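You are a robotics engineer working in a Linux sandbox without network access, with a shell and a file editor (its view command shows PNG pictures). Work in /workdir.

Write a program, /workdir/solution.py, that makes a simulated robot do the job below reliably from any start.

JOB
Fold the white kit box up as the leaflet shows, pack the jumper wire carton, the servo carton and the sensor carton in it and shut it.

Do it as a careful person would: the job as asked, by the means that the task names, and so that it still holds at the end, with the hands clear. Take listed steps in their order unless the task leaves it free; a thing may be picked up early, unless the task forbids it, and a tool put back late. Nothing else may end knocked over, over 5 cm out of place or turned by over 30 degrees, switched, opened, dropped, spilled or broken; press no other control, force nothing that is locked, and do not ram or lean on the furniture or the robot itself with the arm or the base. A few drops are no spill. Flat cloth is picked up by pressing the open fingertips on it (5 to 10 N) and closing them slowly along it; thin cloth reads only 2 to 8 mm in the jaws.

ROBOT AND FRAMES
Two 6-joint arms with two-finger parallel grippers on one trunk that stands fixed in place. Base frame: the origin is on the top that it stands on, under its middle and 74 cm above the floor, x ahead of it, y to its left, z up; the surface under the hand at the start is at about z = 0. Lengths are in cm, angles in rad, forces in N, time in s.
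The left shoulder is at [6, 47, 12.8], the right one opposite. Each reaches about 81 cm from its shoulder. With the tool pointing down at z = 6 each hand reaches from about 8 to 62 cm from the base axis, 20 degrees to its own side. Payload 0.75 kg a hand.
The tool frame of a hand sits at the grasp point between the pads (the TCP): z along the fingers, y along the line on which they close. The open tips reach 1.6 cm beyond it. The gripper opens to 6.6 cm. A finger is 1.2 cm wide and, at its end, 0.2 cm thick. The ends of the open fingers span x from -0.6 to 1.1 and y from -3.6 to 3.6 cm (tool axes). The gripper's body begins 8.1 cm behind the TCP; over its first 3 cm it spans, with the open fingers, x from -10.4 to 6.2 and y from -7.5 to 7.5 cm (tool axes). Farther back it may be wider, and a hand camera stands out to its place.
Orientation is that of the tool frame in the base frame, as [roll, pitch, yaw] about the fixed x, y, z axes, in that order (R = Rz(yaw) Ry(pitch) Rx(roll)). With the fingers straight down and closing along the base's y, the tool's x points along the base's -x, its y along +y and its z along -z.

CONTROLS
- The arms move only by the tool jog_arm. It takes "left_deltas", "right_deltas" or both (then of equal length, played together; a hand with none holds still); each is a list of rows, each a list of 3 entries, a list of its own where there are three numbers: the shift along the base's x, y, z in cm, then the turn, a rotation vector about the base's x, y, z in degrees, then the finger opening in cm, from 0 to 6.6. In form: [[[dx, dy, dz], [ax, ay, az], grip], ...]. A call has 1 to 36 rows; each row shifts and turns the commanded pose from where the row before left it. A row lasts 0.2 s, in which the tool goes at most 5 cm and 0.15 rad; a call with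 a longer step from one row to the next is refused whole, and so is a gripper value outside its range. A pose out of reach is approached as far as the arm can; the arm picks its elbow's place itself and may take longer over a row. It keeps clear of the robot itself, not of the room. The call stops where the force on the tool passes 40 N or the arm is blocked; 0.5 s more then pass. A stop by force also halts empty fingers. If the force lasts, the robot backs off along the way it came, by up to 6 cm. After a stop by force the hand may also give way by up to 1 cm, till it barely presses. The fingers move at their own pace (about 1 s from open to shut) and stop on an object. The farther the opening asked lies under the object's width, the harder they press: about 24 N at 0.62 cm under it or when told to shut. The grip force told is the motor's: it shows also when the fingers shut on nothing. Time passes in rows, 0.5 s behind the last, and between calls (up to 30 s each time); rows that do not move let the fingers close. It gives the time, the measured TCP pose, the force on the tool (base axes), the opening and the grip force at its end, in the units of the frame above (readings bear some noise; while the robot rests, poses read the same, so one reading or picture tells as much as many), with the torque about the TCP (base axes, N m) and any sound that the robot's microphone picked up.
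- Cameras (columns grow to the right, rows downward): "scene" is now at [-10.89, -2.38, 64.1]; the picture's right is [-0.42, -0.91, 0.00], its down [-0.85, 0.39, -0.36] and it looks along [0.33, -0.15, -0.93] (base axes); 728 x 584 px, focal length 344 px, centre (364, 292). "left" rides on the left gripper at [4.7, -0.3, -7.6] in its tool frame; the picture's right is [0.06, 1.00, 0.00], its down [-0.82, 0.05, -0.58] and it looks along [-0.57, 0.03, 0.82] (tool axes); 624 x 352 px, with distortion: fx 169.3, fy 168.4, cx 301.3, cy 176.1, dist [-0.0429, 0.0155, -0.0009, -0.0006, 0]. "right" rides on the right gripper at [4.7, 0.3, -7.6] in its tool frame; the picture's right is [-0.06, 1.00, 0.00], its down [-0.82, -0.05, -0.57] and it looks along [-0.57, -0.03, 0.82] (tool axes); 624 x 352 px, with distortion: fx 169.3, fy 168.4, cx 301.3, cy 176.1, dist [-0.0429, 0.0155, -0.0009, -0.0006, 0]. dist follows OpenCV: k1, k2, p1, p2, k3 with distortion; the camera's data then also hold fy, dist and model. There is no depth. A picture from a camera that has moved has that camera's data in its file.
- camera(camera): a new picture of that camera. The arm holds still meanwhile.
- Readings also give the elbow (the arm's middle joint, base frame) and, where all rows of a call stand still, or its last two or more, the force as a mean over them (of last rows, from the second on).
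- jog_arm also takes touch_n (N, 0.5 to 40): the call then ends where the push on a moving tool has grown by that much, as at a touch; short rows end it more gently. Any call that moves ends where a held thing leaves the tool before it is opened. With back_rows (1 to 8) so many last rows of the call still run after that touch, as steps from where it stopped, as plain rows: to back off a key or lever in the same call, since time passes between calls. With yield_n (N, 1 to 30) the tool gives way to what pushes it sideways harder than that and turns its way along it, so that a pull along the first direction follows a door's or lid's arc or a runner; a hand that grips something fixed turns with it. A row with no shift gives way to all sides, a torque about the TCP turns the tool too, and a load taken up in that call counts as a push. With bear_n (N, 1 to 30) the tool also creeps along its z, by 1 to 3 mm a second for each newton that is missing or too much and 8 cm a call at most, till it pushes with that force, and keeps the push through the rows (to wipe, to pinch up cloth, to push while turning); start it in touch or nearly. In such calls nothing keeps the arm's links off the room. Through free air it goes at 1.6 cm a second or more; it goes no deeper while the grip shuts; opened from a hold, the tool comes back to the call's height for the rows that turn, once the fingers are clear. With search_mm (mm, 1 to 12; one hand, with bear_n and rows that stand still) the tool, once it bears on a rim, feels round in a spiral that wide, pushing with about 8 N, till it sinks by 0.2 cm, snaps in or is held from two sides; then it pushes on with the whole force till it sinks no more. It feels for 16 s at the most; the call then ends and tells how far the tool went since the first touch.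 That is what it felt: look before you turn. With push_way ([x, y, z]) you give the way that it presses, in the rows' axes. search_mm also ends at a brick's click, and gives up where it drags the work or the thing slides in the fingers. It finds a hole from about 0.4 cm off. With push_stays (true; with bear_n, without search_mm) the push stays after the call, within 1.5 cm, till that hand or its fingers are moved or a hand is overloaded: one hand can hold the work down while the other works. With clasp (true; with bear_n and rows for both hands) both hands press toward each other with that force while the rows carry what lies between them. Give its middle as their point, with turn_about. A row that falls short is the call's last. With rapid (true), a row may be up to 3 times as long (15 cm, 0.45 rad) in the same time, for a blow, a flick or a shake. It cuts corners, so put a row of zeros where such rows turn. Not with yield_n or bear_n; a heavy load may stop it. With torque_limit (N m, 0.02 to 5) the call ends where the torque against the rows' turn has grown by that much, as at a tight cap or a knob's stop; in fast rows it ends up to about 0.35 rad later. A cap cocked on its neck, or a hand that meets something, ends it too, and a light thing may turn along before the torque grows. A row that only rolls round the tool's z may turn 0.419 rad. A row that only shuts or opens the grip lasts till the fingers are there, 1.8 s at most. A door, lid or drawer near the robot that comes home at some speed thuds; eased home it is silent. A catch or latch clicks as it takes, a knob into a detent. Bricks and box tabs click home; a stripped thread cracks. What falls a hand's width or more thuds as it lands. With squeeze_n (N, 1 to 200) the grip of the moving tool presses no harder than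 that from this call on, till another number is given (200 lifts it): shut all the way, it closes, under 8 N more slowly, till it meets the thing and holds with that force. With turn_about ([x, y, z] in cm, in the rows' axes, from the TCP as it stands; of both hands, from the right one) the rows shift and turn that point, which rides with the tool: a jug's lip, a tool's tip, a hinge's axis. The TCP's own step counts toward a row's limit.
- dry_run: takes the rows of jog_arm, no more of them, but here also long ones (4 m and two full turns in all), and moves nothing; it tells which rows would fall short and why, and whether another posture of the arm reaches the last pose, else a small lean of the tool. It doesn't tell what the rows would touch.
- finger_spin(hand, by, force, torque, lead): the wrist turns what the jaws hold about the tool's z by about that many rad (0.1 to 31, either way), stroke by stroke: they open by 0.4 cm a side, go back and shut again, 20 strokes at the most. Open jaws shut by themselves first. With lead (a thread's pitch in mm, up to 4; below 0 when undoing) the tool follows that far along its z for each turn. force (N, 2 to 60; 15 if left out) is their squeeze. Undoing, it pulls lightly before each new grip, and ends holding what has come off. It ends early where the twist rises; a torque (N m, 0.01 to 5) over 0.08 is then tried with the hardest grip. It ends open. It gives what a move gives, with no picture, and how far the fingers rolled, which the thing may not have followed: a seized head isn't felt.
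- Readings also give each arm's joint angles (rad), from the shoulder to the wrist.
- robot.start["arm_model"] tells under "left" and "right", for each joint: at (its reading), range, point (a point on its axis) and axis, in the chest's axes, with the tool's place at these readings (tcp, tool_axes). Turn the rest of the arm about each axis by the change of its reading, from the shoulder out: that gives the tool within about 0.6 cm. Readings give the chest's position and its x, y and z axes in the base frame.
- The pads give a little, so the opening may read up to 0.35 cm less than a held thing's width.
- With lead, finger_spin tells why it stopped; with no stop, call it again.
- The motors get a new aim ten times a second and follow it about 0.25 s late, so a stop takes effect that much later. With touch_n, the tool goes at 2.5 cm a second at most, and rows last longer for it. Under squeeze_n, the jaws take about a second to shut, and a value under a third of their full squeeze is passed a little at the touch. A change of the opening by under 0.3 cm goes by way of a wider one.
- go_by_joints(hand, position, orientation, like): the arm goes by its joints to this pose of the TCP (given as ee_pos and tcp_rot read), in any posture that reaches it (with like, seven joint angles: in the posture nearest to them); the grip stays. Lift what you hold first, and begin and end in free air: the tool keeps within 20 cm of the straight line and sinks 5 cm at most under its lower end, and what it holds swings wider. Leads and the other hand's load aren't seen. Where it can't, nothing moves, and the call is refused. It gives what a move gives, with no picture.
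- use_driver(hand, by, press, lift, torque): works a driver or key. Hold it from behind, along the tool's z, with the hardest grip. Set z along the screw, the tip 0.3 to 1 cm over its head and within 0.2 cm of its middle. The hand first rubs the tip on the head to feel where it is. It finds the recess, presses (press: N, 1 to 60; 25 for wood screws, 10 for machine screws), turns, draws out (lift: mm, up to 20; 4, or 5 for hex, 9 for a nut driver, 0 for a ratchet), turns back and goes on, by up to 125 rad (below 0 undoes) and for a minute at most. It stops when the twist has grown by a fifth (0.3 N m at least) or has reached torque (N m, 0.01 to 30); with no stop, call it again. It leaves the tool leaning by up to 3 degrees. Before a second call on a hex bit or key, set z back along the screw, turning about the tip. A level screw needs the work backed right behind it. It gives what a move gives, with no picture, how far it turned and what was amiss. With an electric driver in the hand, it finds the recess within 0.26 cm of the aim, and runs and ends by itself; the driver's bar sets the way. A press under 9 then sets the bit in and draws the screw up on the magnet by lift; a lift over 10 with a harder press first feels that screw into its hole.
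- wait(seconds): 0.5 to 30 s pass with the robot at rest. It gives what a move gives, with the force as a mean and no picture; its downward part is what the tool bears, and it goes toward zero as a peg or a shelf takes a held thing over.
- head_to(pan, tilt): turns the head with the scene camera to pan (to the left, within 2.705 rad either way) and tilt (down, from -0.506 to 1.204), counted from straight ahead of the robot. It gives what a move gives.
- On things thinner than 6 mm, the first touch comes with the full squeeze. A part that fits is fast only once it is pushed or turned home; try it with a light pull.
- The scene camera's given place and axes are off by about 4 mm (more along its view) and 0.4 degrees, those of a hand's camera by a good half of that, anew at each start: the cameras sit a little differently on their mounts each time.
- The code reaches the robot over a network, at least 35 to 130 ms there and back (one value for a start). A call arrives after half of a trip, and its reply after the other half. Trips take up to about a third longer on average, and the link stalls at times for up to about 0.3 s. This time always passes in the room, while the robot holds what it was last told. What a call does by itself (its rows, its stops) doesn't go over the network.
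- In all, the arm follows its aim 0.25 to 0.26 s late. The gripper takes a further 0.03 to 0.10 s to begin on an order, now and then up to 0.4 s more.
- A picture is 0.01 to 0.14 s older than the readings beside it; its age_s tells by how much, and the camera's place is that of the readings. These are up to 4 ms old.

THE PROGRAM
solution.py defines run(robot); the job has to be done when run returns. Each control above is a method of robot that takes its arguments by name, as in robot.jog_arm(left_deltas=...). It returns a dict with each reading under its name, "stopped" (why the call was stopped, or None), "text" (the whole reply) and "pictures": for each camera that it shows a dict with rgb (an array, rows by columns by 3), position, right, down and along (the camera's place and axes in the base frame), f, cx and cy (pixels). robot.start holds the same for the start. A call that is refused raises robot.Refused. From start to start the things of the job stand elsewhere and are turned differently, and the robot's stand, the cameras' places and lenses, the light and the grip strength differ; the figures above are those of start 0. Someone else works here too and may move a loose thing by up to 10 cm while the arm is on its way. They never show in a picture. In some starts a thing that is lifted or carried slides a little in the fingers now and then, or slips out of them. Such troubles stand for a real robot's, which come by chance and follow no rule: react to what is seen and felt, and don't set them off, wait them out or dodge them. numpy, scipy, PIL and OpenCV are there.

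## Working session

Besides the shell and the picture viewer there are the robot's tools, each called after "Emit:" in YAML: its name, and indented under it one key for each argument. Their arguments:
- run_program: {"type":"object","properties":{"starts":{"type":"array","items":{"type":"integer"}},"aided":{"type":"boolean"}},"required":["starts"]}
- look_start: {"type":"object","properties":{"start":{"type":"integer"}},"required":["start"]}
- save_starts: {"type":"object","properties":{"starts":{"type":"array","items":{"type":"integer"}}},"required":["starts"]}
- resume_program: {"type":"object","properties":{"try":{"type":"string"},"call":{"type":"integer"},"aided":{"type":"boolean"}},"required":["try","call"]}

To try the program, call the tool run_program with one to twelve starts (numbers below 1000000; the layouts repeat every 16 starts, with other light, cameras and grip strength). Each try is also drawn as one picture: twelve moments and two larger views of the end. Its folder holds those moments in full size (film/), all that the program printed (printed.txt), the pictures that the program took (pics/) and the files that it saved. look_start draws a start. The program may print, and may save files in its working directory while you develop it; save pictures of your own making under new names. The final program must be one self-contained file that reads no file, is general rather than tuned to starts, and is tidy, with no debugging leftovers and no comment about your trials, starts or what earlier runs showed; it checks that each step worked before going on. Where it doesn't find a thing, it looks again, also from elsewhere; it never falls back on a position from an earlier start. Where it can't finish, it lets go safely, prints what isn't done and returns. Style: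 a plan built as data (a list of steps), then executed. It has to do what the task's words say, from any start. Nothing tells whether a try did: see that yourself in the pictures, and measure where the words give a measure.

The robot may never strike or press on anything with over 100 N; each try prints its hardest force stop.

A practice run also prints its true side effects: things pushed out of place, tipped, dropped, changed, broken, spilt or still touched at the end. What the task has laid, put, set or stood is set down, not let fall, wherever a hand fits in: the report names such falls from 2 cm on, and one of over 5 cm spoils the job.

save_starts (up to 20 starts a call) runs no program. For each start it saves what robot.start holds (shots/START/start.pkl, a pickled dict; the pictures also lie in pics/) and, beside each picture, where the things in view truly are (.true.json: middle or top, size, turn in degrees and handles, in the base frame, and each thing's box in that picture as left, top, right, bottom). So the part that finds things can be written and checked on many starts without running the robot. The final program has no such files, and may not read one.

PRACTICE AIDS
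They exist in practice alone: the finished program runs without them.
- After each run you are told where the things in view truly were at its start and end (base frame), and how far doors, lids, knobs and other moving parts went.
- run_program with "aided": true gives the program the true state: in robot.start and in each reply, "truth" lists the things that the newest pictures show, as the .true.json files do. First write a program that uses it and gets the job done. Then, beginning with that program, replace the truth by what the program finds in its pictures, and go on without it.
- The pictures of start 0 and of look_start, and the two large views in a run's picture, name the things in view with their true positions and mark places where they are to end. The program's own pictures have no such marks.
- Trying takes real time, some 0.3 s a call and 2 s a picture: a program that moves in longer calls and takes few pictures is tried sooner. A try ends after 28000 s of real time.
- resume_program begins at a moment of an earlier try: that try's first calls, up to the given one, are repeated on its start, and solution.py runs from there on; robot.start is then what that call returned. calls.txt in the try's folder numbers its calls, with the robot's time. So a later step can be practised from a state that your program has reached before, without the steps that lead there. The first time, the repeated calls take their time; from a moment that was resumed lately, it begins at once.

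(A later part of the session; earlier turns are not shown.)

```bash
cd /workdir && cat src/50_hands.py src/58_job.py src/90_main.py
```

```text
# ---------------------------------------------------------------- the hands at work

def other(hand):
    return HANDS[hand == HANDS[0]]


def lifted(pose, height, grip=None):
    return Pose(pose.p + height * Z, pose.R, pose.grip if grip is None else grip)


def sweep(hand, a, b):
    """Poses from a to b with the fingertips going straight and the wrist turning as its joints allow."""
    qa, qb = (joints(hand, pose.p, pose.R) for pose in (a, b))
    n = max(1, math.ceil(max(norm(tip_of(b) - tip_of(a)) / 4, np.abs(qb - qa)[3:].max() / 0.3)))
    axes = [chain(hand, qa + (qb - qa) * (k + 1) / n).R for k in range(n - 1)] + [b.R]
    return [Pose(tip - R @ TIP, R, b.grip) for tip, R in zip(np.linspace(tip_of(a), tip_of(b), n + 1)[1:], axes)]


def carried(pose, old, new):
    """The pose that stands to the new box as the given one does to the old."""
    return Pose(new.at(old.own(pose.p)), new.R @ old.R.T @ pose.R, pose.grip)


def parked(hand, grip=OPEN):
    return Pose(vec(22, -45 * SIDE[hand], 25), slant(180), grip)


class Hands(Rig):
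    """The robot's hands, kept clear of each other and of what stands on the table."""

    def __init__(self, robot):
        super().__init__(robot)
        self.room, self.cartons = Room(np.ones(GROUND.shape[:2], bool), np.zeros(GROUND.shape[:2])), {}

    @property
    def site(self):
        return Site(self.box)

    def fingertip(self, hand, way=None):
        """Where the fingertips are at the box: their middle, or the tip of the finger on that side."""
        pose, site = self.pose(hand), self.site
        across = pose.R[:, 1] * (0 if way is None else np.sign(pose.R[:, 1] @ site.R @ way))
        return site.own(tip_of(pose) + self.arms[hand].gap / 2 * across)

    def clearance(self, hand, pose, things=()):
        return min(between_hands({hand: pose, other(hand): self.pose(other(hand))}), off_things(hand, pose, things),
                   self.room.for_hand(hand, [pose])[0], 1.2 + gripper(pose).points[:, 2].min())

    def travel(self, hand, goal):
        """Takes a free hand to a pose, by the shortest of several ways that leaves it room."""
        def room(pose):
            return min(self.clearance(hand, pose._replace(grip=grip), things) for grip in {now.grip, goal.grip})

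        now, things = self.pose(hand), panel_solids(self.box) + [carton_solid(*one) for one in self.cartons.items()]
        need = min(2.0, room(now) - 0.3, room(goal) - 0.3)
        if self.clearance(hand, goal) < -0.2:
            self.rooms("goal", hand, [goal])  # DEV
            raise Trouble(f"the {hand} hand has no room where it has to go")
        ways = []
        for height, back in itertools.product((0, 9, 13, 18, 26), (0 * X, 8 * SIDE[hand] * Y, 16 * SIDE[hand] * Y, -9 * X)):
            ends = [lifted(pose, max(0, height - tip_of(pose)[2])) for pose in (now, goal)]
            middle = [pose._replace(p=pose.p - back) for pose in ends if back.any()]
            stops = [now, ends[0], *middle, ends[1], goal]
            ways.append([pose for a, b in zip(stops, stops[1:]) if norm(a.p - b.p) > 0.01 for pose in sweep(hand, a, b)] + [goal])
        best = (-99, None)
        for way in sorted(ways, key=lambda way: len(trace(now, way, 4))):
            least = 99
            for pose in trace(now, way, 2):
                least = min(least, room(pose))
                if least <= best[0]:
                    break
            else:
                best = (least, way)
                if least >= need:
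                    break
        if best[0] < min(need, 0.4):
            self.rooms("way", hand, trace(now, best[1], 2))  # DEV
            raise Trouble(f"the {hand} hand has no free way")
        self.move({hand: best[1]}, step=4)
        if not self.arms[hand].known:
            self.anchor(hand)
            self.move({hand: [goal]})

    def stroke(self, hand, *path, step=1.0, push=None, lead=1.0, **options):
        """Moves a hand that touches the work."""
        if min(self.clearance(hand, pose) for pose in path) < min(-0.2, self.clearance(hand, self.pose(hand)) - 0.2):
            self.rooms("work", hand, path)  # DEV
            raise Trouble(f"the {hand} hand has no room for its work")
        self.move({hand: path}, step, {hand: push} if push is not None else None, lead, free=False, **options)

    def assume(self, shape, doubt=4):
        for name, angle in shape.items():
            self.belief.expect(name, angle, doubt if angle else 1)

    def look(self, camera, shapes=(), view=None, slide=0.25):
        """Refines what is believed from a picture. The box may have slid, and may have taken one of the shapes.
        Gives the share of its edges that were found in place."""
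        view = view or self.view(camera)
        votes = self.room.evidence(view)
        if len(shapes) > 1:
            covers = [view.cover(self.box.folded(shape)) for shape in shapes]
            scores = np.array([votes[cover].sum() for cover in covers])
            leads = (scores - scores[0]) / [np.abs(votes[cover ^ covers[0]]).sum() + 150 for cover in covers]
            self.say("   leads", leads)  # DEV
            self.assume(shapes[max(np.flatnonzero(leads > 0.25), key=lambda k: scores[k], default=0)], 5)
        vague = {name: (angle, doubt) for name, angle in self.box.folds.items() if (doubt := self.belief.doubt(name)) > 7}
        self.belief.loosen({"x": slide, "y": slide, "yaw": 3.5 * slide})
        if vague:
            self.belief.see(camera, view, self.arms.get(camera))
        for name, (angle, doubt) in reversed(vague.items()):
            offsets = np.arange(-14, 15) * doubt / 5
            scores = [votes[view.cover(self.box.folded({name: angle + off}))].sum() - abs(off) / 2 for off in offsets]
            self.belief.expect(name, angle + offsets[np.argmax(scores)], 4)
        sight = self.belief.see(camera, view, self.arms.get(camera))
        self.sighted(sight, votes)  # DEV
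        return sum(sight.found.values()) / (sum(sight.shown.values()) + 1)

    def survey(self):
        return Survey(self.view("scene"), robot_bodies({hand: self.pose(hand) for hand in HANDS}))

    def has_strayed(self):
        """Whether the head sees the box elsewhere than it is believed to be."""
        survey = self.survey()
        here, near = (survey.find_box(self.box, *search)[0] for search in ((0.8, (-2, 0, 2)), (12, range(-30, 31, 3))))
        self.say(f"   strayed? {here:.2f} {near:.2f}")  # DEV
        return near > 1.15 * here + 0.04

    def hover(self, hand, pose, height):
        """Takes a hand above a pose at the box and looks; gives that pose as it then seems."""
        box = self.box
        self.travel(hand, lifted(pose, height))
        if self.look(hand) < 0.22 and self.has_strayed():
            raise Trouble("the box isn't where it was")
        return carried(pose, box, self.box)

    def land(self, hand, pose):
        """Sets the fingertips down gently from a little above."""
        self.stroke(hand, *[lifted(pose, height) for height in (1, 0.3, 0, 0)], push=-2 * Z)

    def press(self, hand, pose, brace=None, force=18):
        """Sets the fingertips down on a pose at the box and leaves them pressing, and bracing it that way."""
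        self.land(hand, self.hover(hand, pose, 2.5))
        self.lean_on(hand, force)
        if brace is not None:
            self.bear(hand, self.site.R @ brace)

    def lean_on(self, hand, force):
        """Presses down with so much, as far as the arm's strain allows."""
        for _ in range(6):
            felt = self.arms[hand].force
            missing = min(force - felt[2], 32 - norm(felt))
            if missing < 2:
                return
            self.bear(hand, -min(missing, 8) * Z)

    def pinch(self, hand, pose):
        """Shuts the fingers on card at a pose at the box."""
        pose = self.hover(hand, pose, 4)
        self.stroke(hand, pose, *[pose._replace(grip=0)] * 5)
        self.show("pinched", hand)  # DEV
        if not self.has_card(hand):
            raise Trouble("the fingers have missed the card")

    def has_card(self, hand):
        return 0.07 < self.arms[hand].gap < 1.5

    def strain(self):
        return max(norm(arm.force) for arm in self.arms.values())

    def lift(self, hand, height=3.0):
        self.stroke(hand, lifted(self.pose(hand), height))

    def park(self, hand):
        if norm(self.pose(hand).p - parked(hand).p) > 3:
            self.travel(hand, parked(hand, self.arms[hand].aim.grip))

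    def back_off(self, hand):
        """Lets go of what the hand holds or presses on, and draws it back along its fingers."""
        pose = self.pose(hand)
        if tip_of(pose)[2] < 16 and self.arms[hand].gap > 0.07:
            pose = pose._replace(grip=min(OPEN, self.arms[hand].gap + 1.5))
        if tip_of(pose)[2] < 16:
            self.move({hand: [pose] * 3 + [pose._replace(p=pose.p - 3 * pose.R[:, 2] + 1.5 * Z)]}, 1.0, free=False)

# ---------------------------------------------------------------- looking about, moving the box and the cartons

HEAD = [(0, 1.2), (0.35, 1.1), (-0.35, 1.1), (0, 0.95)]  # pan and tilt, the usual one first
CARRY = 8.3  # how high a carton is lifted
LEANS = (0, 22, -22)  # of a hand that takes a carton
Load = namedtuple("Load", "name hand origin")


def lid(back, top):
    return {"back": back, "lid": top}


AJAR = lid(42, 47)  # how a lid stands that has been shut and has sprung open


def grasp(lying, flip, lean, grip):
    """The pose that has the fingers on a carton's long sides."""
    axes = turn(Z, lying.yaw + flip) @ slant(0, lean)
    return Pose(lying.p + 0.7 * Z - axes @ TIP, axes, grip)


class Job(Hands):
    """What all steps share."""

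    def __init__(self, robot):
        super().__init__(robot)
        self.head, self.packed = None, set()
        self.mishaps = defaultdict(list)  # for each step, the places of the box at which it has failed
        self.shunned = Counter()  # how often each way to carry the box has failed

    def surveys(self):
        """Views of the table from the head with the hands out of the way: the usual one, then others."""
        for hand in HANDS * 2:
            with suppress(Trouble):
                self.park(hand)
        for aim in HEAD:
            if aim != self.head:
                self.call("head_to", pan=aim[0], tilt=aim[1])
                self.head = aim
            yield self.survey()

    def begin(self):
        """Finds the blank, the table and what stands on it, and learns from the blank how the hands are off."""
        for hand in HANDS:
            self.anchor(hand)
        self.move({hand: sweep(hand, self.pose(hand), parked(hand)) for hand in HANDS}, 4)
        self.expect_at(WORK)
        survey = self.find_box(reach=99, turns=range(0, 360, 3))
        self.find_cartons(survey.view, CARTONS)
        known = survey.outlines(self.box) + [hull(cast(survey.view, carton_solid(*one).points)) for one in self.cartons.items()]
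        table = survey.table()
        self.room = Room(table, survey.heights(table, known))
        self.belief.see("scene", survey.view)
        for hand in HANDS:
            self.calibrate(hand)

    def calibrate(self, hand):
        site = self.site
        end = site.end(hand)
        for height, yaw, u in ((18, 180, 4), (11, 90 * end, 11), (8, 180 - 45 * end, -3)):
            poses = [site.pose(vec(u + du, v * end, height), slant(yaw, 0, 15 * end), OPEN)
                     for v in (9, 15, 21, 27, 33) for du in (0, -6, 6, 12)]
            pose = next((pose for pose in poses if self.clearance(hand, pose) > 1.8), None)
            if pose:
                self.travel(hand, pose)
                self.look(hand, slide=0)
        self.park(hand)

    def expect_at(self, place, cm=0.7):
        for key, value, doubt in zip(("x", "y", "yaw"), place, (cm, cm, 3 * cm)):
            self.belief.expect(key, value, doubt)

    def find_box(self, shapes=(), reach=14, turns=range(-36, 37, 3)):
        """Looks for the box round where it was and, unless it shows well there, everywhere and in the other shapes.
        Gives the survey that shows it."""
        for survey in self.surveys():
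            best = (*survey.find_box(self.box, reach, turns), {})
            if best[0] < 0.6 and reach < 99:
                others = [(*survey.find_box(self.box.folded(shape), 99, turns), shape) for shape in ({}, *shapes)]
                self.say("   others", [round(float(one[0]), 2) for one in [best] + others])  # DEV
                best = max([best] + [one for one in others if one[0] > 1.15 * best[0] + 0.04], key=lambda one: one[0])
            score, place, shape = best
            self.say(f"   find {score:.2f}", np.round(place, 1), shape or "")  # DEV
            if score > 0.22:
                self.assume(shape, 10)
                if norm((place - self.box.place)[:2]) > 1.3 or abs(place[2] - self.box.yaw) > 3.5:
                    self.expect_at(place)
                return survey
        raise Trouble("the box can't be found")

    def is_inside(self, lying):
        return np.abs(self.box.own(lying.p)).max() < 8

    def find_cartons(self, view, names):
        for name in names:
            lying = find_carton(view, name)
            if lying and not (name in self.packed and self.is_inside(lying)):
                self.packed.discard(name)
                self.cartons[name] = lying

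    def seek(self, name):
        """Looks about for a carton whose place isn't known."""
        views = (survey.view for survey in self.surveys())
        while name not in self.cartons:
            view = next(views, None)
            if not view:
                raise Trouble(f"the {name} can't be found")
            self.find_cartons(view, [name])

    def locate(self, shapes=()):
        """Finds the box and the cartons anew. The box may have taken one of the shapes."""
        view = self.find_box(shapes).view
        if self.box.lid_angle > 150 and shows_cartons(view, self.box):
            self.assume(AJAR, 10)
            view = self.find_box().view
        self.look("scene", [{}, *shapes], view, 0.5)
        self.find_cartons(view, CARTONS)
        self.show("located")  # DEV

    def make_room(self, steps):
        """Brings the box to where one of the steps can be done. Gives that step and the ways to do its parts."""
        for tried in range(14):
            needs = [Need(step, self) for step in steps]
            for squeeze in (0.4, 1.0, 1.8):
                places = Places(self.site, self.room, self.cartons, lambda way: 6 * tried + 50 * self.shunned[way.name], squeeze)
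                cost, need, place = places.best(needs)
                if cost < CRAMPED:
                    break
            legs, there = places.route(place), Shifts(self.box.centre, places.shifts.moves[place])
            self.say(f"plan {need.step} sq {squeeze} cost {cost:.0f} room {need.room(self.room, there)[0]:.1f} move {there.moves[0]} legs {[len(m) for _, m in legs]}")  # DEV
            if need.room(self.room, there)[0] < 0.3:
                raise Trouble(f"there is no room for {need.step}")
            ways = need.ways(self.room, there)
            passed = Shifts(self.box.centre, np.vstack([moves for _, moves in legs] + [there.moves]))
            taken = np.vstack([*passed.of(places.points), there.of(need.ground(ways))[0]])
            in_the_way = [name for name, lying in self.cartons.items() if gaps(taken, STAY, name, lying)[0] < 1.2]
            if in_the_way:
                self.put_aside(in_the_way[0], taken)
                self.locate()
            elif legs:
                self.carry_box(*legs[0])
            else:
                return need.step, ways
        raise Trouble("the box won't go where it should")

    def carry_box(self, way, moves):
        """Takes hold of the box and leads it through the moves."""
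        box = self.box
        self.shunned[way.name] += 1
        for hand, (pose,) in way.poses.items():
            if way.pinched:
                self.pinch(hand, pose)
            else:
                self.press(hand, carried(pose, box, self.box), force=15)
        places = [Box(*(box.place + move)) for move in moves[1:]]
        paths = {hand: [carried(pose, box, place)._replace(grip=0) for place in places] for hand, (pose,) in way.poses.items()}
        drag = moves[-1] - moves[max(0, len(moves) - 3)]
        pushes = {hand: self.arms[hand].push + 3 * vec(*drag[:2], 0) / (norm(drag[:2]) + 0.1) for hand in paths}
        self.move(paths, 1.0, None if way.pinched else pushes, free=False)
        self.show("carried", *paths)  # DEV
        self.expect_at(places[-1].place, 1)
        for hand, path in paths.items():
            last = path[-1]._replace(grip=3) if way.pinched else self.pose(hand)
            self.stroke(hand, *[last] * 3 * way.pinched, lifted(last, 4))
        self.locate()
        self.shunned[way.name] -= norm((self.box.place - places[-1].place) / (2, 2, 7)) < 1

    def grasps(self, name):
        """The ways to take a carton where it lies: hand, flip and lean, with the room that they leave."""
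        lying = self.cartons[name]
        things = panel_solids(self.box) + [carton_solid(*one) for one in self.cartons.items() if one[0] != name]
        for hand, flip, lean in itertools.product(HANDS, (0, 180), LEANS):
            poses = [lifted(grasp(lying, flip, lean, OPEN), height) for height in (0, CARRY)]
            room = min(AMPLE, 1 + self.room.for_hand(hand, poses)[0], 1.5 + off_things(hand, poses[0], things))
            if room > 0.8:
                yield hand, flip, lean, room - abs(lean) / 60

    def put_aside(self, name, taken):
        """Takes a carton to a free spot, far out of the way of the taken points."""
        lying, site, options = self.cartons[name], self.site, []
        spots = GROUND[::6, ::6].reshape(-1, 3)
        others = [carton_solid(*one).points for one in self.cartons.items() if one[0] != name]
        free = np.min([Room.read(self.room.table, spots), Room.read(self.room.space, spots + Z),
                       *(spatial.cKDTree(points[:, :2]).query(spots[:, :2])[0] - 1 for points in [taken] + others)], 0)
        spots = spots[free > CARTONS[name].size[0] / 2 + 3]
        shifts = Shifts(lying.p, [(*(spot - lying.p)[:2], angle) for spot in spots for angle in (0, 45, -45, 90, -90)])
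        out = np.repeat(np.minimum(-site.mirror * spots[:, 1] - 0.1 * np.abs(spots[:, 0] - 22), 42), 5)
        for hand, flip, lean, room in self.grasps(name):
            rooms = self.room.for_hand(hand, [lifted(grasp(lying, flip, lean, OPEN), z) for z in (0, CARRY)], shifts)
            worth = 20 * np.minimum(rooms, 2) + 20 * room + out - np.abs(shifts.moves[:, 2]) / 45 - 999 * (rooms < 1)
            options += [(worth[k], hand, flip, lean, k) for k in np.argsort(-worth)[:1] if worth[k] > -500]
        if not options:
            raise Trouble(f"the {name} can't be put out of the way")
        _, hand, flip, lean, k = max(options)
        goal = Lying(lying.p + shifts.moves[k] * (1, 1, 0), lying.yaw + shifts.moves[k, 2])
        self.say("   aside", name, hand, flip, lean, goal)  # DEV
        self.pick(hand, name, flip, lean)
        self.travel(hand, lifted(grasp(goal, flip, lean, 0), CARRY))
        self.set_down(hand, grasp(goal, flip, lean, OPEN))
        self.cartons[name] = goal

    def pick(self, hand, name, flip, lean):
        lying = self.cartons[name]
        self.travel(hand, lifted(grasp(lying, flip, lean, OPEN), 6))
        view = self.view(hand)
        near = find_carton(view, name) or shows_carton(view, name, lying) and lying
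        self.say("   near", near, self.things.get(name, {}).get("centre"), self.things.get(name, {}).get("yaw"))  # DEV
        if not near or norm(near.p - lying.p) > 3:
            raise Trouble(f"the {name} isn't where it was")
        lying = near._replace(yaw=lying.yaw + (near.yaw - lying.yaw + 90) % 180 - 90)
        self.stroke(hand, *[lifted(grasp(lying, flip, lean, OPEN), z) for z in (3, 0)], *[grasp(lying, flip, lean, 0)] * 4, step=1.5)
        self.show("gripped", hand)  # DEV
        if not self.has_carton(hand, name):
            raise Trouble(f"the fingers have missed the {name}")
        self.load = Load(name, hand, grasp(lying, flip, lean, OPEN))
        del self.cartons[name]
        self.stroke(hand, lifted(grasp(lying, flip, lean, 0), CARRY), step=2)

    def has_carton(self, hand, name):
        return abs(self.arms[hand].gap - CARTONS[name].size[1] + 0.1) < 0.6

    def set_down(self, hand, pose):
        """Lowers the carton in the fingers to the pose, and opens them as that has it."""
        if not self.has_carton(hand, self.load.name):
            raise Trouble(f"the {self.load.name} has slipped out")
        self.stroke(hand, *[lifted(pose, z, 0) for z in (5, 0, 0)], step=1.5, push=-2 * Z)
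        self.show("down", hand)  # DEV
        self.load = None
        self.stroke(hand, pose, pose, pose, lifted(pose, CARRY), step=2)

    def scoop(self, hand, edge, pushes, out, axes, down):
        """Lifts a flat panel so that it stays ajar: a fingertip on the table presses against its edge, till the card
        gives way a little, and takes it along the given places of the edge, pushing as told at each."""
        def pose(point):
            return self.site.pose(point + (sole(axes) - HALF) * Z, axes, OPEN, out)

        def sunk():
            return (self.fingertip(hand, out) - edge[0]) @ out

        self.hover(hand, pose(edge[0] + 0.55 * out), 2)
        self.land(hand, pose(edge[0] + 0.55 * out))
        landed = self.pose(hand)
        self.say("   touch", self.fingertip(hand, out) - edge[0])  # DEV
        self.belief.touch(self.arms[hand], (self.site.at(self.fingertip(hand, out)) - landed.p) @ landed.R, sole(axes) - 0.05)
        self.stroke(hand, *[pose(edge[0] - 0.1 * out)] * 3, push=self.site.R @ pushes[0] - down * Z)
        self.show("pressed", hand, other(hand), finger=out)  # DEV
        self.stroke(hand, *[pose(point + sunk() * out) for point in edge[1:]], push=pushes @ self.site.R.T, step=1.2)
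        self.stroke(hand, pose(edge[-1] + 1.3 * unit(edge[-1] - edge[0] + 6 * out)), step=0.7)
        self.belief.loosen({"x": 0.3, "y": 0.3, "yaw": 1})

    def clear_hands(self):
        """Puts back what is carried, and lets go with both hands, the one that works before the one that holds."""
        if self.load and self.has_carton(self.load.hand, self.load.name):
            with suppress(Trouble):
                self.travel(self.load.hand, lifted(self.load.origin, CARRY, 0))
                self.set_down(self.load.hand, self.load.origin)
        self.load = None
        for hand in sorted(HANDS, key=lambda hand: -self.arms[hand].push[2]):
            with suppress(Trouble):
                self.back_off(hand)


# ---------------------------------------------------------------- the plan

# The groups are done in this order, the steps within a group in any.
PLAN = [
    [Bend("side", s, crease=9.15, width=5.11, top=152, seconds=30, rest=93) for s in (1, -1)],
    [Ear(s, end) for end in (1, -1) for s in (1, -1)],
    [RaiseFront()],
    [RollFront()],
    [Pack("jumper wire carton", -3.3, 1.2)],
    [Pack("servo carton", 3.2, 4.2)],
    [Pack("sensor carton", 3.2, -3.0)],
    [Bend("wing", s, crease=8.7, width=4.05, top=160, seconds=25, rest=100) for s in (1, -1)],
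    [Bend("flap", 0, crease=30.04, width=4.22, top=122, seconds=0.5, rest=63)],
    [Lid()],
]
TRIES = 9  # for each step


def undone(job):
    """The steps that are left, in their groups."""
    return [left for group in PLAN if (left := [step for step in group if not step.done(job)])]


def attempt(job, steps):
    """Tries one of the steps, and looks at what has come of it."""
    step = steps[0]
    try:
        step, ways = job.make_room(steps)
        job.say(f"== {step}", *[f"{k}={v:.1f}" if isinstance(v, float) else f"{k}={v}" for way in ways for k, v in vars(way).items() if k not in ("poses", "held", "along")])  # DEV
        step.do(job, *ways)
    except Trouble as trouble:
        print(f"Trouble with {step}: {trouble}.")
        job.show("trouble", *HANDS)  # DEV
        job.clear_hands()
    job.locate(step.outcomes(job.site))
    if not step.done(job):
        job.mishaps[str(step)].append(job.box.place)


def run(robot):
    job = Job(robot)
    try:
        job.begin()
        while undone(job) and all(len(places) < TRIES for places in job.mishaps.values()):
            attempt(job, undone(job)[0])
    except Trouble as trouble:
        print(f"Giving up: {trouble}.")
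        job.clear_hands()
    left = ", ".join(str(step) for group in undone(job) for step in group)
    print(f"Not done: {left}." if left else "The box is folded, packed and shut.")
```

```bash
cd /workdir && cat src/40_rig.py src/45_site.py src/70_pack.py
```

```text
# ---------------------------------------------------------------- moving the arms

TIP = vec(0.3, 0, 1.63)  # the middle between the fingertips, in the tool's axes
OPEN = 6.6
STIFFNESS = vec(165, 250, 400, 45, 120, 20) * 100  # N cm for each rad


def tip_of(pose):
    return pose.p + pose.R @ TIP


def between(a, b, share):
    """The pose so far along the way on which the fingertips go straight."""
    R = rotmat(share * rotvec(b.R @ a.R.T)) @ a.R
    return Pose(tip_of(a) + share * (tip_of(b) - tip_of(a)) - R @ TIP, R, b.grip)


def trace(start, poses, step):
    """The path through the poses as one pose for each row."""
    out = []
    for a, b in zip([start] + poses, poses):
        angle = norm(rotvec(b.R @ a.R.T))
        n = max(1, math.ceil(max(norm(tip_of(b) - tip_of(a)) / step, angle / min(0.11, 0.1 * step)) - 0.01))
        out += [between(a, b, (k + 1) / n) for k in range(n)]
    return out


class Arm:
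    """One arm's command and readings. Its soft joints trail and sag; that is learned and given in advance."""

    def __init__(self, hand, reading):
        self.hand = hand
        self.read(reading)
        self.aim = Pose(*read_pose(reading, hand), min(OPEN, max(0.0, self.gap)))
        self.way, self.push, self.known = np.zeros(6), np.zeros(3), False
        # For each joint the trail and the sag for each 40 cm of lever, then the error of the command as kept here.
        self.servo = np.r_[vec(0.2, 0.85, 0.48, 0.2, 0.27, 0.24, 0, -1, -0.3, -0.8, -0.4, 0) * DEG, np.zeros(6)]
        self.P = np.diag(np.r_[vec(0.05, 0.25, 0.1, 0.05, 0.05, 0.05, 0, 0.2, 0.15, 0.3, 0.3, 0) * DEG, np.zeros(6)] ** 2)
        self.lost(0.6, 0.5)

    def read(self, reading):
        self.q = joints(self.hand, *read_pose(reading, self.hand))
        self.gap = float(reading[self.hand + "_finger_gap"])
        self.force = np.array(reading[self.hand + "_ft_force"], float)

    def lost(self, cm, degrees):
        """Notes that the command is known only so well."""
        self.servo[12:], self.P[12:], self.P[:, 12:] = 0, 0, 0
        self.P[12:, 12:] = np.diag(([cm] * 3 + [degrees * DEG] * 3)) ** 2

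    def stopped(self):
        """After a stop the command is where the tool was; unless it leans on something, it has sagged since."""
        links = chain(self.hand, self.q)
        sag = self.servo[6:12] * levers(links, links.p)[2] / 40
        sunk = np.sign(sag) * np.maximum(np.abs(sag) - self.servo[:6] / 2, 0) * (self.push[2] > -5)
        self.aim, self.known = Pose(*chain(self.hand, self.q - sunk)[:2], self.aim.grip), False

    def command(self, q, way, push):
        """The pose to ask for, so that joints which turn this way come to rest at q and the tips push so."""
        links = chain(self.hand, q)
        torque = push @ levers(links, tip_of(links))
        lead = self.servo[:6] * way - self.servo[6:12] * levers(links, links.p)[2] / 40 + torque / STIFFNESS
        return chain(self.hand, q + lead)

    def plan(self, path, errors, push, lead):
        """The commands for a path of true poses, a row each; an empty path lets the joints rest.
        The push and the share of the trail that is given in advance may be lists, spread over the path."""
        if not path:
            if self.push.any() or not self.way.any():
                return [self.aim]
            self.way = np.zeros(6)
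            return [Pose(*self.command(self.q, self.way, self.push)[:2], self.aim.grip)]
        self.begun, at, out, pushes, leads = self.q, self.q, [], np.reshape(push, (-1, 3)), np.ravel(lead)
        for k, pose in enumerate(path):
            q = joints(self.hand, pose.p, pose.R) - errors
            self.way = np.clip(self.way + (q - at) / (0.07 * DEG), -1, 1)
            force = pushes[k * len(pushes) // len(path)]
            force = force + (self.push - force) * max(0, 1 - (k + 1) / min(3, len(path)))
            out.append(Pose(*self.command(q, self.way * leads[k * len(leads) // len(path)], force)[:2], pose.grip))
            at = q
        self.push = force
        return out

    def row(self, pose):
        """The row toward this command, cut to what one row may do."""
        shift, spin = pose.p - self.aim.p, rotvec(pose.R @ self.aim.R.T)
        share = min(1, 4.9 / max(norm(shift), 1e-9), 0.148 / max(norm(spin), 1e-9))
        self.aim = Pose(self.aim.p + share * shift, rotmat(share * spin) @ self.aim.R, pose.grip)
        return [(share * shift).tolist(), (share * spin / DEG).tolist(), float(pose.grip)]

    def learn(self):
        """Corrects trail, sag and command by where a free move came to rest."""
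        links = chain(self.hand, self.q)
        lever = levers(links, links.p)
        H = np.c_[np.diag(-self.way), np.diag(lever[2] / 40), np.linalg.inv(np.vstack([lever, links.axes.T]))]
        miss = self.q - joints(self.hand, self.aim.p, self.aim.R) - H @ self.servo
        sure = (np.abs(self.way) > 0.99) & ((self.q - self.begun) * self.way > 0.3 * DEG)
        scatter = np.diag(np.r_[np.zeros(12), [0.11] * 3, [0.2 * DEG] * 3] ** 2)
        spread = H @ (self.P + scatter) @ H.T + np.diag((0.1 * DEG + np.where(sure, 0, self.servo[:6])) ** 2)
        surprise = miss @ np.linalg.solve(spread, miss)
        self.known &= surprise < 60
        if surprise < 25:
            gain = self.P @ H.T @ np.linalg.inv(spread)
            self.servo += gain @ miss
            self.P -= gain @ H @ self.P
            self.aim = Pose(self.aim.p + self.servo[12:15], rotmat(self.servo[15:]) @ self.aim.R, self.aim.grip)
            self.servo[12:] = 0


class Rig:
    """The robot, moved in true poses and seen through what is believed."""

    load = None  # the carton in the fingers
    clicks = 0  # how many have been heard

    def __init__(self, robot):
        self.robot = robot
        self.arms = {hand: Arm(hand, robot.start) for hand in HANDS}
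        self.belief = Belief(robot.start)
        self.reply = robot.start

    @property
    def box(self):
        return self.belief.box

    def call(self, control, **arguments):
        try:
            reply = getattr(self.robot, control)(**arguments)
        except self.robot.Refused as why:
            raise Trouble(f"{control} was refused ({why})") from None
        if "left_ee_pos" in reply:
            self.reply = reply
            self.clicks += sum(line.count("click") for line in reply["text"].splitlines() if line.startswith("heard"))
            for arm in self.arms.values():
                arm.read(reply)
        return reply

    def pose(self, hand):
        arm = self.arms[hand]
        return Pose(*chain(hand, arm.q + self.belief.errors(hand))[:2], arm.aim.grip)

    def move(self, paths, step=3.0, push=None, lead=1.0, free=True, **options):
        """Takes each hand through its poses, so many cm a row, with the tips pushing as told for that hand."""
        plans = {}
        for hand, arm in self.arms.items():
            path = trace(self.pose(hand), list(paths.get(hand, [])), step)
            if path and min(spare(joints(hand, pose.p, pose.R)) for pose in path) < -0.03:
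                raise Trouble(f"the {hand} hand can't reach where it has to go")
            plans[hand] = arm.plan(path, self.belief.errors(hand), (push or {}).get(hand, np.zeros(3)), lead)
        count, first = max(map(len, plans.values())), 0
        while first < count:
            rows, last = {hand: [] for hand in HANDS}, min(count, first + 34)
            for k in range(first, first + 36):
                wanted = {hand: plan[min(k, last - 1, len(plan) - 1)] for hand, plan in plans.items()}
                if k >= last and all(norm(wanted[h].p - self.arms[h].aim.p) < 1e-3 for h in HANDS):
                    break
                for hand, arm in self.arms.items():
                    rows[hand].append(arm.row(wanted[hand]))
            moving = {hand + "_deltas": rows[hand] for hand in HANDS if hand in paths or np.any(rows[hand][0][0])}
            cut = self.jog(**moving, **options)
            first = min(first + cut - 1, count - 1) if cut else last
        for hand in paths:
            if free and not self.arms[hand].push.any():
                self.arms[hand].learn()

    def jog(self, **arguments):
        """Plays rows. If card that springs out of the fingers cuts them short, gives the number of that row."""
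        reply = self.call("jog_arm", **arguments)
        stopped = reply["stopped"]
        for hand, arm in self.arms.items():
            arm.known &= f"{hand} hand out of reach" not in reply["text"]
        if not stopped:
            return 0
        for arm in self.arms.values():
            arm.stopped()
        if "left the tool" in stopped and not self.load:
            return int(re.search(r"\d+", stopped).group())
        for arm in self.arms.values():
            arm.way, arm.push = np.zeros(6), np.zeros(3)
        raise Trouble(f"a move was stopped ({stopped})")

    def anchor(self, hand):
        """Sets the arm's command outright, in free air, so that it is known."""
        arm = self.arms[hand]
        p, R = arm.command(arm.q, np.zeros(6), np.zeros(3))[:2]
        self.call("go_by_joints", hand=hand, position=p.tolist(),
                  orientation=Rotation.from_matrix(R).as_euler("xyz").tolist())
        arm.aim, arm.way, arm.known = Pose(p, R, arm.aim.grip), np.zeros(6), True
        arm.lost(0.04, 0.05)

    def bear(self, hand, extra):
        """Lets a hand that rests on something push by so much more."""
        arm = self.arms[hand]
        links = chain(hand, arm.q)
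        q = joints(hand, arm.aim.p, arm.aim.R) + extra @ levers(links, tip_of(links)) / STIFFNESS
        arm.push = arm.push + extra
        self.jog(**{hand + "_deltas": [arm.row(Pose(*chain(hand, q)[:2], arm.aim.grip))]})

    def view(self, camera):
        picture = self.call("camera", camera=camera)["pictures"][camera]
        return self.belief.view(camera, picture, self.arms.get(camera))

# ---------------------------------------------------------------- poses at the box

class Site:
    """Axes at the box: u across it and away from the trunk, v toward the lid, z up from the table. Where the lid
    lies to the robot's right they are a mirror image, and the hands change roles."""

    def __init__(self, box):
        self.box, self.mirror = box, 1 if math.cos(box.yaw * DEG) > 0 else -1
        self.R = box.R * (self.mirror, 1, 1)
        self.front, self.back = HANDS[::-self.mirror]

    def end(self, hand):
        """Which way along v this hand's shoulder lies."""
        return 1 if hand == self.back else -1

    def name(self, part, s=0):
        return named(part, s * self.mirror) if s else part

    def fold(self, part, s=0):
        return self.box.folds[self.name(part, s)]

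    def at(self, point):
        return self.box.centre + self.R @ point

    def own(self, point):
        return (point - self.box.centre) @ self.R

    def on(self, part, s, point):
        """Where a point of the flat blank is now, in these axes."""
        return self.own(self.box.on(self.name(part, s), vec(*point) * (self.mirror, 1, 1)))

    def pose(self, point, axes, grip=0.0, finger=None):
        """The pose that has the middle of the fingertips at the point, or the tip of the finger on that side."""
        tips = point - (grip / 2 * np.sign(axes[:, 1] @ finger) * axes[:, 1] if finger is not None else 0)
        R = self.R @ axes * (1, self.mirror, 1)
        return Pose(self.at(tips) - R @ TIP, R, grip)


def slant(yaw, lean_u=0.0, lean_v=0.0):
    """A tool's axes, with its camera toward the yaw and its body leaning so far along u and v."""
    return frame(-vec(math.tan(lean_u * DEG), math.tan(lean_v * DEG), 1), turn(Z, yaw - 90) @ X)


def sole(axes):
    """How far the lowest corner of a fingertip lies under its middle."""
    return 0.52 * abs(axes[2, 0]) + 0.2 * abs(axes[2, 1])


def swing(hinge, out, degrees, radius, under=0.0):
    """The point of a panel that has swung up from the table about the hinge; under is taken from its middle plane."""
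    c, s = math.cos(degrees * DEG), math.sin(degrees * DEG)
    return hinge + out * (radius * c + under * s) + Z * (radius * s - under * c)


# ---------------------------------------------------------------- packing and shutting

class Pack(Step):
    """A carton is laid on the box's floor, lengthwise from front to back."""

    def __init__(self, name, u, v):
        self.name, self.place = name, vec(u, v, 2 * HALF)

    def __str__(self):
        return "the " + self.name

    def done(self, job):
        return self.name in job.packed

    def pose(self, site, end, lean):
        return grasp(Lying(site.at(self.place), site.box.yaw + 90), end, lean, CARTONS[self.name].size[1] + 1)

    def parts(self, job):
        job.seek(self.name)
        poses = {(hand, end, lean): [lifted(self.pose(job.site, end, lean), height) for height in (0, CARRY)]
                 for hand in HANDS for end in (0, 180) for lean in LEANS}
        ways = [Way({hand: poses[hand, end, lean]}, room, hand=hand, flip=flip, end=end, lean=lean)
                for hand, flip, lean, room in job.grasps(self.name) for end in (0, 180)]
        if not ways:
            if job.is_inside(job.cartons[self.name]):
                job.packed.add(self.name)
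                del job.cartons[self.name]
            raise Trouble("no hand can take it")
        return [ways]

    def do(self, job, way):
        job.pick(way.hand, self.name, way.flip, way.lean)
        job.hover(way.hand, self.pose(job.site, way.end, way.lean)._replace(grip=0), CARRY)
        job.set_down(way.hand, self.pose(job.site, way.end, way.lean))
        laid = find_carton(job.view(way.hand), self.name, self.place[2])
        job.say("   laid", laid and job.site.own(laid.p) - self.place, laid and laid.yaw - job.box.yaw)  # DEV
        if laid and norm(job.site.own(laid.p) - self.place) > 1.8:
            job.cartons[self.name] = laid
            raise Trouble("it doesn't lie where it should")
        job.packed.add(self.name)


class Lid(Step):
    """One hand holds the box down by its front while the other lifts the lid by its flap and pushes it over. The first
    then cups lid and flap, tucks them in and presses the lid down, while the other backs the box."""

    # The pushing fingertips go under the lid's end and up along its arc; then they slide down the lid's back.
    RAISE = [(32, 1.8), (29.2, 1.8), (28.3, 5.8), (26.3, 9), (22, 11.3), (17, 12), (13, 13), (9, 14), (5.8, 13.6)]
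    BREAK = [(7.3, 8.8), (5, 8.5), (2.5, 9), (1, 9.7)]
    AWAY = [(-1, 1.2), (-7, 3), (-8, 12)]  # how the holding hand leaves
    ROUND = [(3, 12), (12, 9), (11.5, 3.8), (9.1, 3.8)]
    TUCK = [(65, 80), (67, 100), (69, 116), (74, 116), (77, 113), (79.5, 110)]  # the lid's angle and the flap's
    DOWN = [(80, -32), (81, -22), (83, -8), (86, 5), (90, 8)]  # the lid's angle and the tool's lean

    def __str__(self):
        return "the lid"

    def done(self, job):
        return job.box.lid_angle > 172

    def shapes(self, site):
        return [lid(*angles) for angles in ((15, 0), (35, 0), (55, 0), (70, 10), (90, 15), (90, 40), (90, 65))]

    def outcomes(self, site):
        return [lid(0, 0), lid(16, 0), AJAR, lid(80, 75)]

    def hold(self, site, v=0.0, z=0.0):
        axes = slant(90, 0, -42)
        return site.pose(vec(0, v - 7.65, z + 5.4 + sole(axes)), axes, 5)

    def pinch(self, site, way, back, grip):
        flap = site.fold("flap")
        shape = Box(0, 0, 0, {"back": back, "flap": flap})
        return site.pose(shape.on("flap", (0, 32.5, 0)), turn(X, flap + back - 90) @ slant(way.yaw, way.tilt), grip)

    def poke(self, site, v, z):
        return site.pose(vec(0, v, z), slant(-90, 0, 45))

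    def cup(self, site, way, top, flap, clear=0.0):
        shape = Box(0, 0, 0, {"back": 89, "lid": top, "flap": flap})
        upper, lower = shape.on("lid", (0, 27.4, -0.35 - clear)), shape.on("flap", (0, 32.7, -0.2 - clear))
        across = upper - lower
        return site.pose((upper + lower) / 2, slant(way.yaw, 0, -math.degrees(math.atan2(across[2], across[1]))), norm(across))

    def press(self, site, way, top, lean):
        return site.pose(Box(0, 0, 0, lid(89, top)).on("lid", (0, 27.4, -0.35)), slant(way.yaw, 0, lean), 4, Y)

    def parts(self, job):
        site = job.site
        lifts = [Way({}, AMPLE - (180 - yaw) / 450 - abs(tilt) / 60 - (54 - top) / 30, yaw=yaw, tilt=tilt, top=top)
                 for yaw in (180, 0) for tilt in (0, -20, 20) for top in (54, 46)]
        pushes = [Way({site.back: [self.poke(site, *at) for at in (*self.RAISE[::3], self.BREAK[-1], self.ROUND[-1])]})]
        tucks = [Way({}, AMPLE - (180 - yaw) / 450, yaw=yaw) for yaw in (180, 0)]
        holds = [self.hold(site, *shift) for shift in self.AWAY]
        for lift in lifts:
            lift.poses = {site.back: [self.pinch(site, lift, back, 3) for back in np.linspace(0, lift.top, 4)]}
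        for tuck in tucks:
            tuck.poses = {site.front: [*holds, self.cup(site, tuck, 60, 62), *[self.cup(site, tuck, *at) for at in self.TUCK[2::3]],
                                       self.press(site, tuck, *self.DOWN[-1])]}
        return [lifts, pushes, tucks] if site.fold("back") < 9 else [pushes, tucks]

    def do(self, job, *ways):
        job.press(job.site.front, self.hold(job.site), force=21)
        job.show("held", job.site.front)  # DEV
        for lift in ways[:-2]:
            self.set_ajar(job, lift)
        self.push_over(job)
        self.tuck_in(job, ways[-1])

    def set_ajar(self, job, way):
        def pose(back, grip=0):
            return self.pinch(job.site, way, back, grip)

        hand = job.site.back
        job.pinch(hand, pose(0, 3))
        job.stroke(hand, *map(pose, np.linspace(4, way.top, 12)), step=1.5)
        job.call("wait", seconds=5)
        job.show("back", *HANDS)  # DEV
        job.assume(lid(16, 0))
        free = pose(20, 3)
        job.stroke(hand, *map(pose, np.linspace(way.top - 9, 20, 4)), *[free] * 3, free._replace(p=free.p - 4 * free.R[:, 2]), step=1.5)

    def push_over(self, job):
        pusher, holder = job.site.back, job.site.front
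        job.hover(pusher, self.poke(job.site, *self.RAISE[0]), 3)
        pokes, height = [self.poke(job.site, *at) for at in self.RAISE + self.BREAK], job.fingertip(holder)[2]
        for k, pose in enumerate(pokes):
            job.stroke(pusher, pose, step=0.8)
            job.show(f"push {k}", holder)  # DEV
            if job.fingertip(holder)[2] < height - 0.6 and job.arms[holder].force[2] < 10:
                job.stroke(pusher, *pokes[k::-1], step=1.5)
                job.assume(AJAR if k > len(self.RAISE) else lid(25, 5), 10)
                raise Trouble("the box has slid from under the hand")
        job.assume(lid(90, 58), 2)

    def tuck_in(self, job, way):
        pusher, tucker = job.site.back, job.site.front
        job.stroke(tucker, *[self.hold(job.site, *shift) for shift in self.AWAY], step=2)
        job.belief.slide(-1.3 * job.site.R[:, 1])
        job.belief.loosen({"x": 0.4, "y": 0.7, "yaw": 1, "flap": 3 + 6 * bool(job.mishaps[str(self)])})
        job.stroke(tucker, *sweep(tucker, job.pose(tucker), lifted(self.cup(job.site, way, 60, 62, 0.5), 3)), step=3)
        job.show("at cup", tucker)  # DEV
        if job.look(tucker) < 0.1:
            job.assume(AJAR, 10)
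            raise Trouble("it doesn't stand as it should")
        flap = np.clip(job.site.fold("flap"), 45, 63)
        job.stroke(tucker, self.cup(job.site, way, 60, flap - 1, 0.5), self.cup(job.site, way, 64, flap + 1))
        job.show("cupped", tucker)  # DEV
        job.assume(AJAR, 8)
        job.stroke(pusher, *[self.poke(job.site, *at) for at in self.ROUND], step=1.5)
        for angles in self.TUCK:
            job.stroke(tucker, self.cup(job.site, way, *angles), step=0.5)
            job.show(str(angles), *HANDS)  # DEV
        for angles in self.DOWN:
            pose = self.press(job.site, way, *angles)
            job.stroke(tucker, pose, step=0.6)
            job.show(f"{angles} over {(job.pose(tucker).p - pose.p)[2]:.2f}", tucker, finger=Y)  # DEV
            if angles[0] < 85 and job.arms[tucker].force[2] > 14 and (job.pose(tucker).p - pose.p)[2] > 0.8:
                raise Trouble("its flap has caught on the front wall")
        job.lean_on(tucker, 14)
        job.call("wait", seconds=10)
        job.show("leant", tucker)  # DEV
        gaping = job.fingertip(tucker, Y)[2] > 6.0
        job.assume({**lid(86, 83 if gaping else 93), "flap": 88}, 1.5)
        job.lift(tucker, 8)
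        job.stroke(pusher, self.poke(job.site, 13, 5))
```

```bash
cd /workdir && for s in 96 97 99 101 102 103 104 107 108 110 121 127; do echo "== $s"; cut -c1-170 runs/079_start$s/printed.txt; done; head -c 1500 runs/079_start99/calls.txt; cat last; cat st.py | head -40
```

```text
== 96
Trouble with the near side: a move was stopped (stopped in row 6 (right hand): the force on the tool passed its limit at 40 N (the readings are from after the stop); the 
The box is folded, packed and shut.
== 97
Trouble with the flap: a move was stopped (stopped in row 14 (right hand): the force on the tool passed its limit at 49 N (the readings are from after the stop); the comm
The box is folded, packed and shut.
== 99
Trouble with the flap: a move was stopped (stopped in row 14 (left hand): the force on the tool passed its limit at 62 N (the readings are from after the stop); the comma
The box is folded, packed and shut.
== 101
Trouble with the flap: a move was stopped (stopped in row 3 (right hand): the force on the tool passed its limit at 40 N (the readings are from after the stop); the comma
The box is folded, packed and shut.
== 102
Trouble with the flap: a move was stopped (stopped in row 3 (left hand): the force on the tool passed its limit at 40 N (the readings are from after the stop); the comman
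The box is folded, packed and shut.
== 103
The box is folded, packed and shut.
== 104
The box is folded, packed and shut.
== 107
Trouble with the flap: a move was stopped (stopped in row 15 (right hand): the force on the tool passed its limit at 47 N (the readings are from after the stop); the comm
The box is folded, packed and shut.
== 108
Trouble with the near side: its edge can't be caught.
Trouble with the sensor carton: the sensor carton isn't where it was.
The box is folded, packed and shut.
== 110
The box is folded, packed and shut.
== 121
Trouble with the flap: its edge can't be caught.
Trouble with the flap: its edge can't be caught.
The box is folded, packed and shut.
== 127
Trouble with the far side: the right hand can't reach where it has to go.
Trouble with the far side: the right hand can't reach where it has to go.
Trouble with the far side: the right hand can't reach where it has to go.
The box is folded, packed and shut.
1 1.5 s go_by_joints
2 2.3 s go_by_joints
3 5.3 s jog_arm
4 6.4 s head_to
5 6.5 s camera
6 10.7 s jog_arm
7 10.8 s camera
8 16.2 s jog_arm
9 16.3 s camera
10 19.7 s jog_arm
11 19.8 s camera
12 23.7 s jog_arm
13 27.4 s jog_arm
14 27.5 s camera
15 32.1 s jog_arm
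16 32.2 s camera
17 35.0 s jog_arm
18 35.1 s camera
19 39.1 s jog_arm
20 45.7 s jog_arm
21 45.8 s camera
22 48.8 s jog_arm
23 50.4 s jog_arm
24 53.9 s jog_arm
25 56.1 s jog_arm
26 58.3 s jog_arm
27 62.8 s jog_arm
28 62.9 s camera
29 70.6 s jog_arm
30 70.7 s camera
31 70.9 s camera
32 72.8 s jog_arm
33 73.6 s jog_arm
34 74.4 s jog_arm
35 75.2 s jog_arm
36 78.5 s jog_arm
37 79.9 s jog_arm
38 84.2 s jog_arm
39 84.3 s camera
40 91.9 s jog_arm
41 92.0 s camera
42 93.8 s jog_arm
43 94.5 s jog_arm
44 95.6 s jog_arm
45 96.4 s jog_arm
46 101.6 s jog_arm
47 101.7 s camera
48 103.4 s jog_arm
49 104.6 s jog_arm
50 106.9 s jog_arm
51 108.1 s jog_arm
52 109.9 s jog_arm
53 113.8 s jog_arm
54 113.8 s camera
55 115.1 s jog_arm
56 116.8 s jog_arm
57 116.9 s camera
58 118.6 s jog_arm
59 119.8 s jog_arm
60 122.0 s jog_arm
61 123.2 s jog_arm
62 125.0 s jog_arm
63 128.8 s jog_arm
64 128.9 s camera
65 130.2 s jog_arm
66 131.9 s jog_arm
67 132.0 s camera
68 133.7 s jog_arm
69 134.9 s jog_arm
70 137.1 s jog_arm
71 138.3 s jog_arm
72 140.1 s jog_arm
73 143.9 s jog_arm
74 144.0 s camera
75 146.4 s jog_arm
76 147.2 s jog_arm
77 147.9 s jog_arm
78 148.8 s jog_arm
79 179.3 s wait
80 181.5 s jog_arm
81 186.0 s jog_arm
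82 187.8 s jog_arm
83 193.5 s jo#!/bin/bash
# ./last [start] [grep -v pattern]
n=${RUN:-$(ls /workdir/runs | tail -1 | cut -c1-3)}
for d in /workdir/runs/${n}_start${1:-*}; do echo "== $d"; cut -c1-${W:-170} $d/out.txt | grep -Ev "${2:-^XXX}" | tail -${T:-200}; done
import glob,re,sys,collections
S=collections.defaultdict(list)
for f in sorted(sum([glob.glob(f'runs/{r}*/out.txt') for r in sys.argv[1:]],[])):
    cur=None
    for l in open(f):
        if l.startswith('== '):
            cur=re.match(r'== the (.*?) worth',l).group(1); S[cur].append(0)
        if ' pressed ' in l: S[cur][-1]+=1
for k,v in S.items():
    if sum(v): print(k,''.join(map(str,v)))
```

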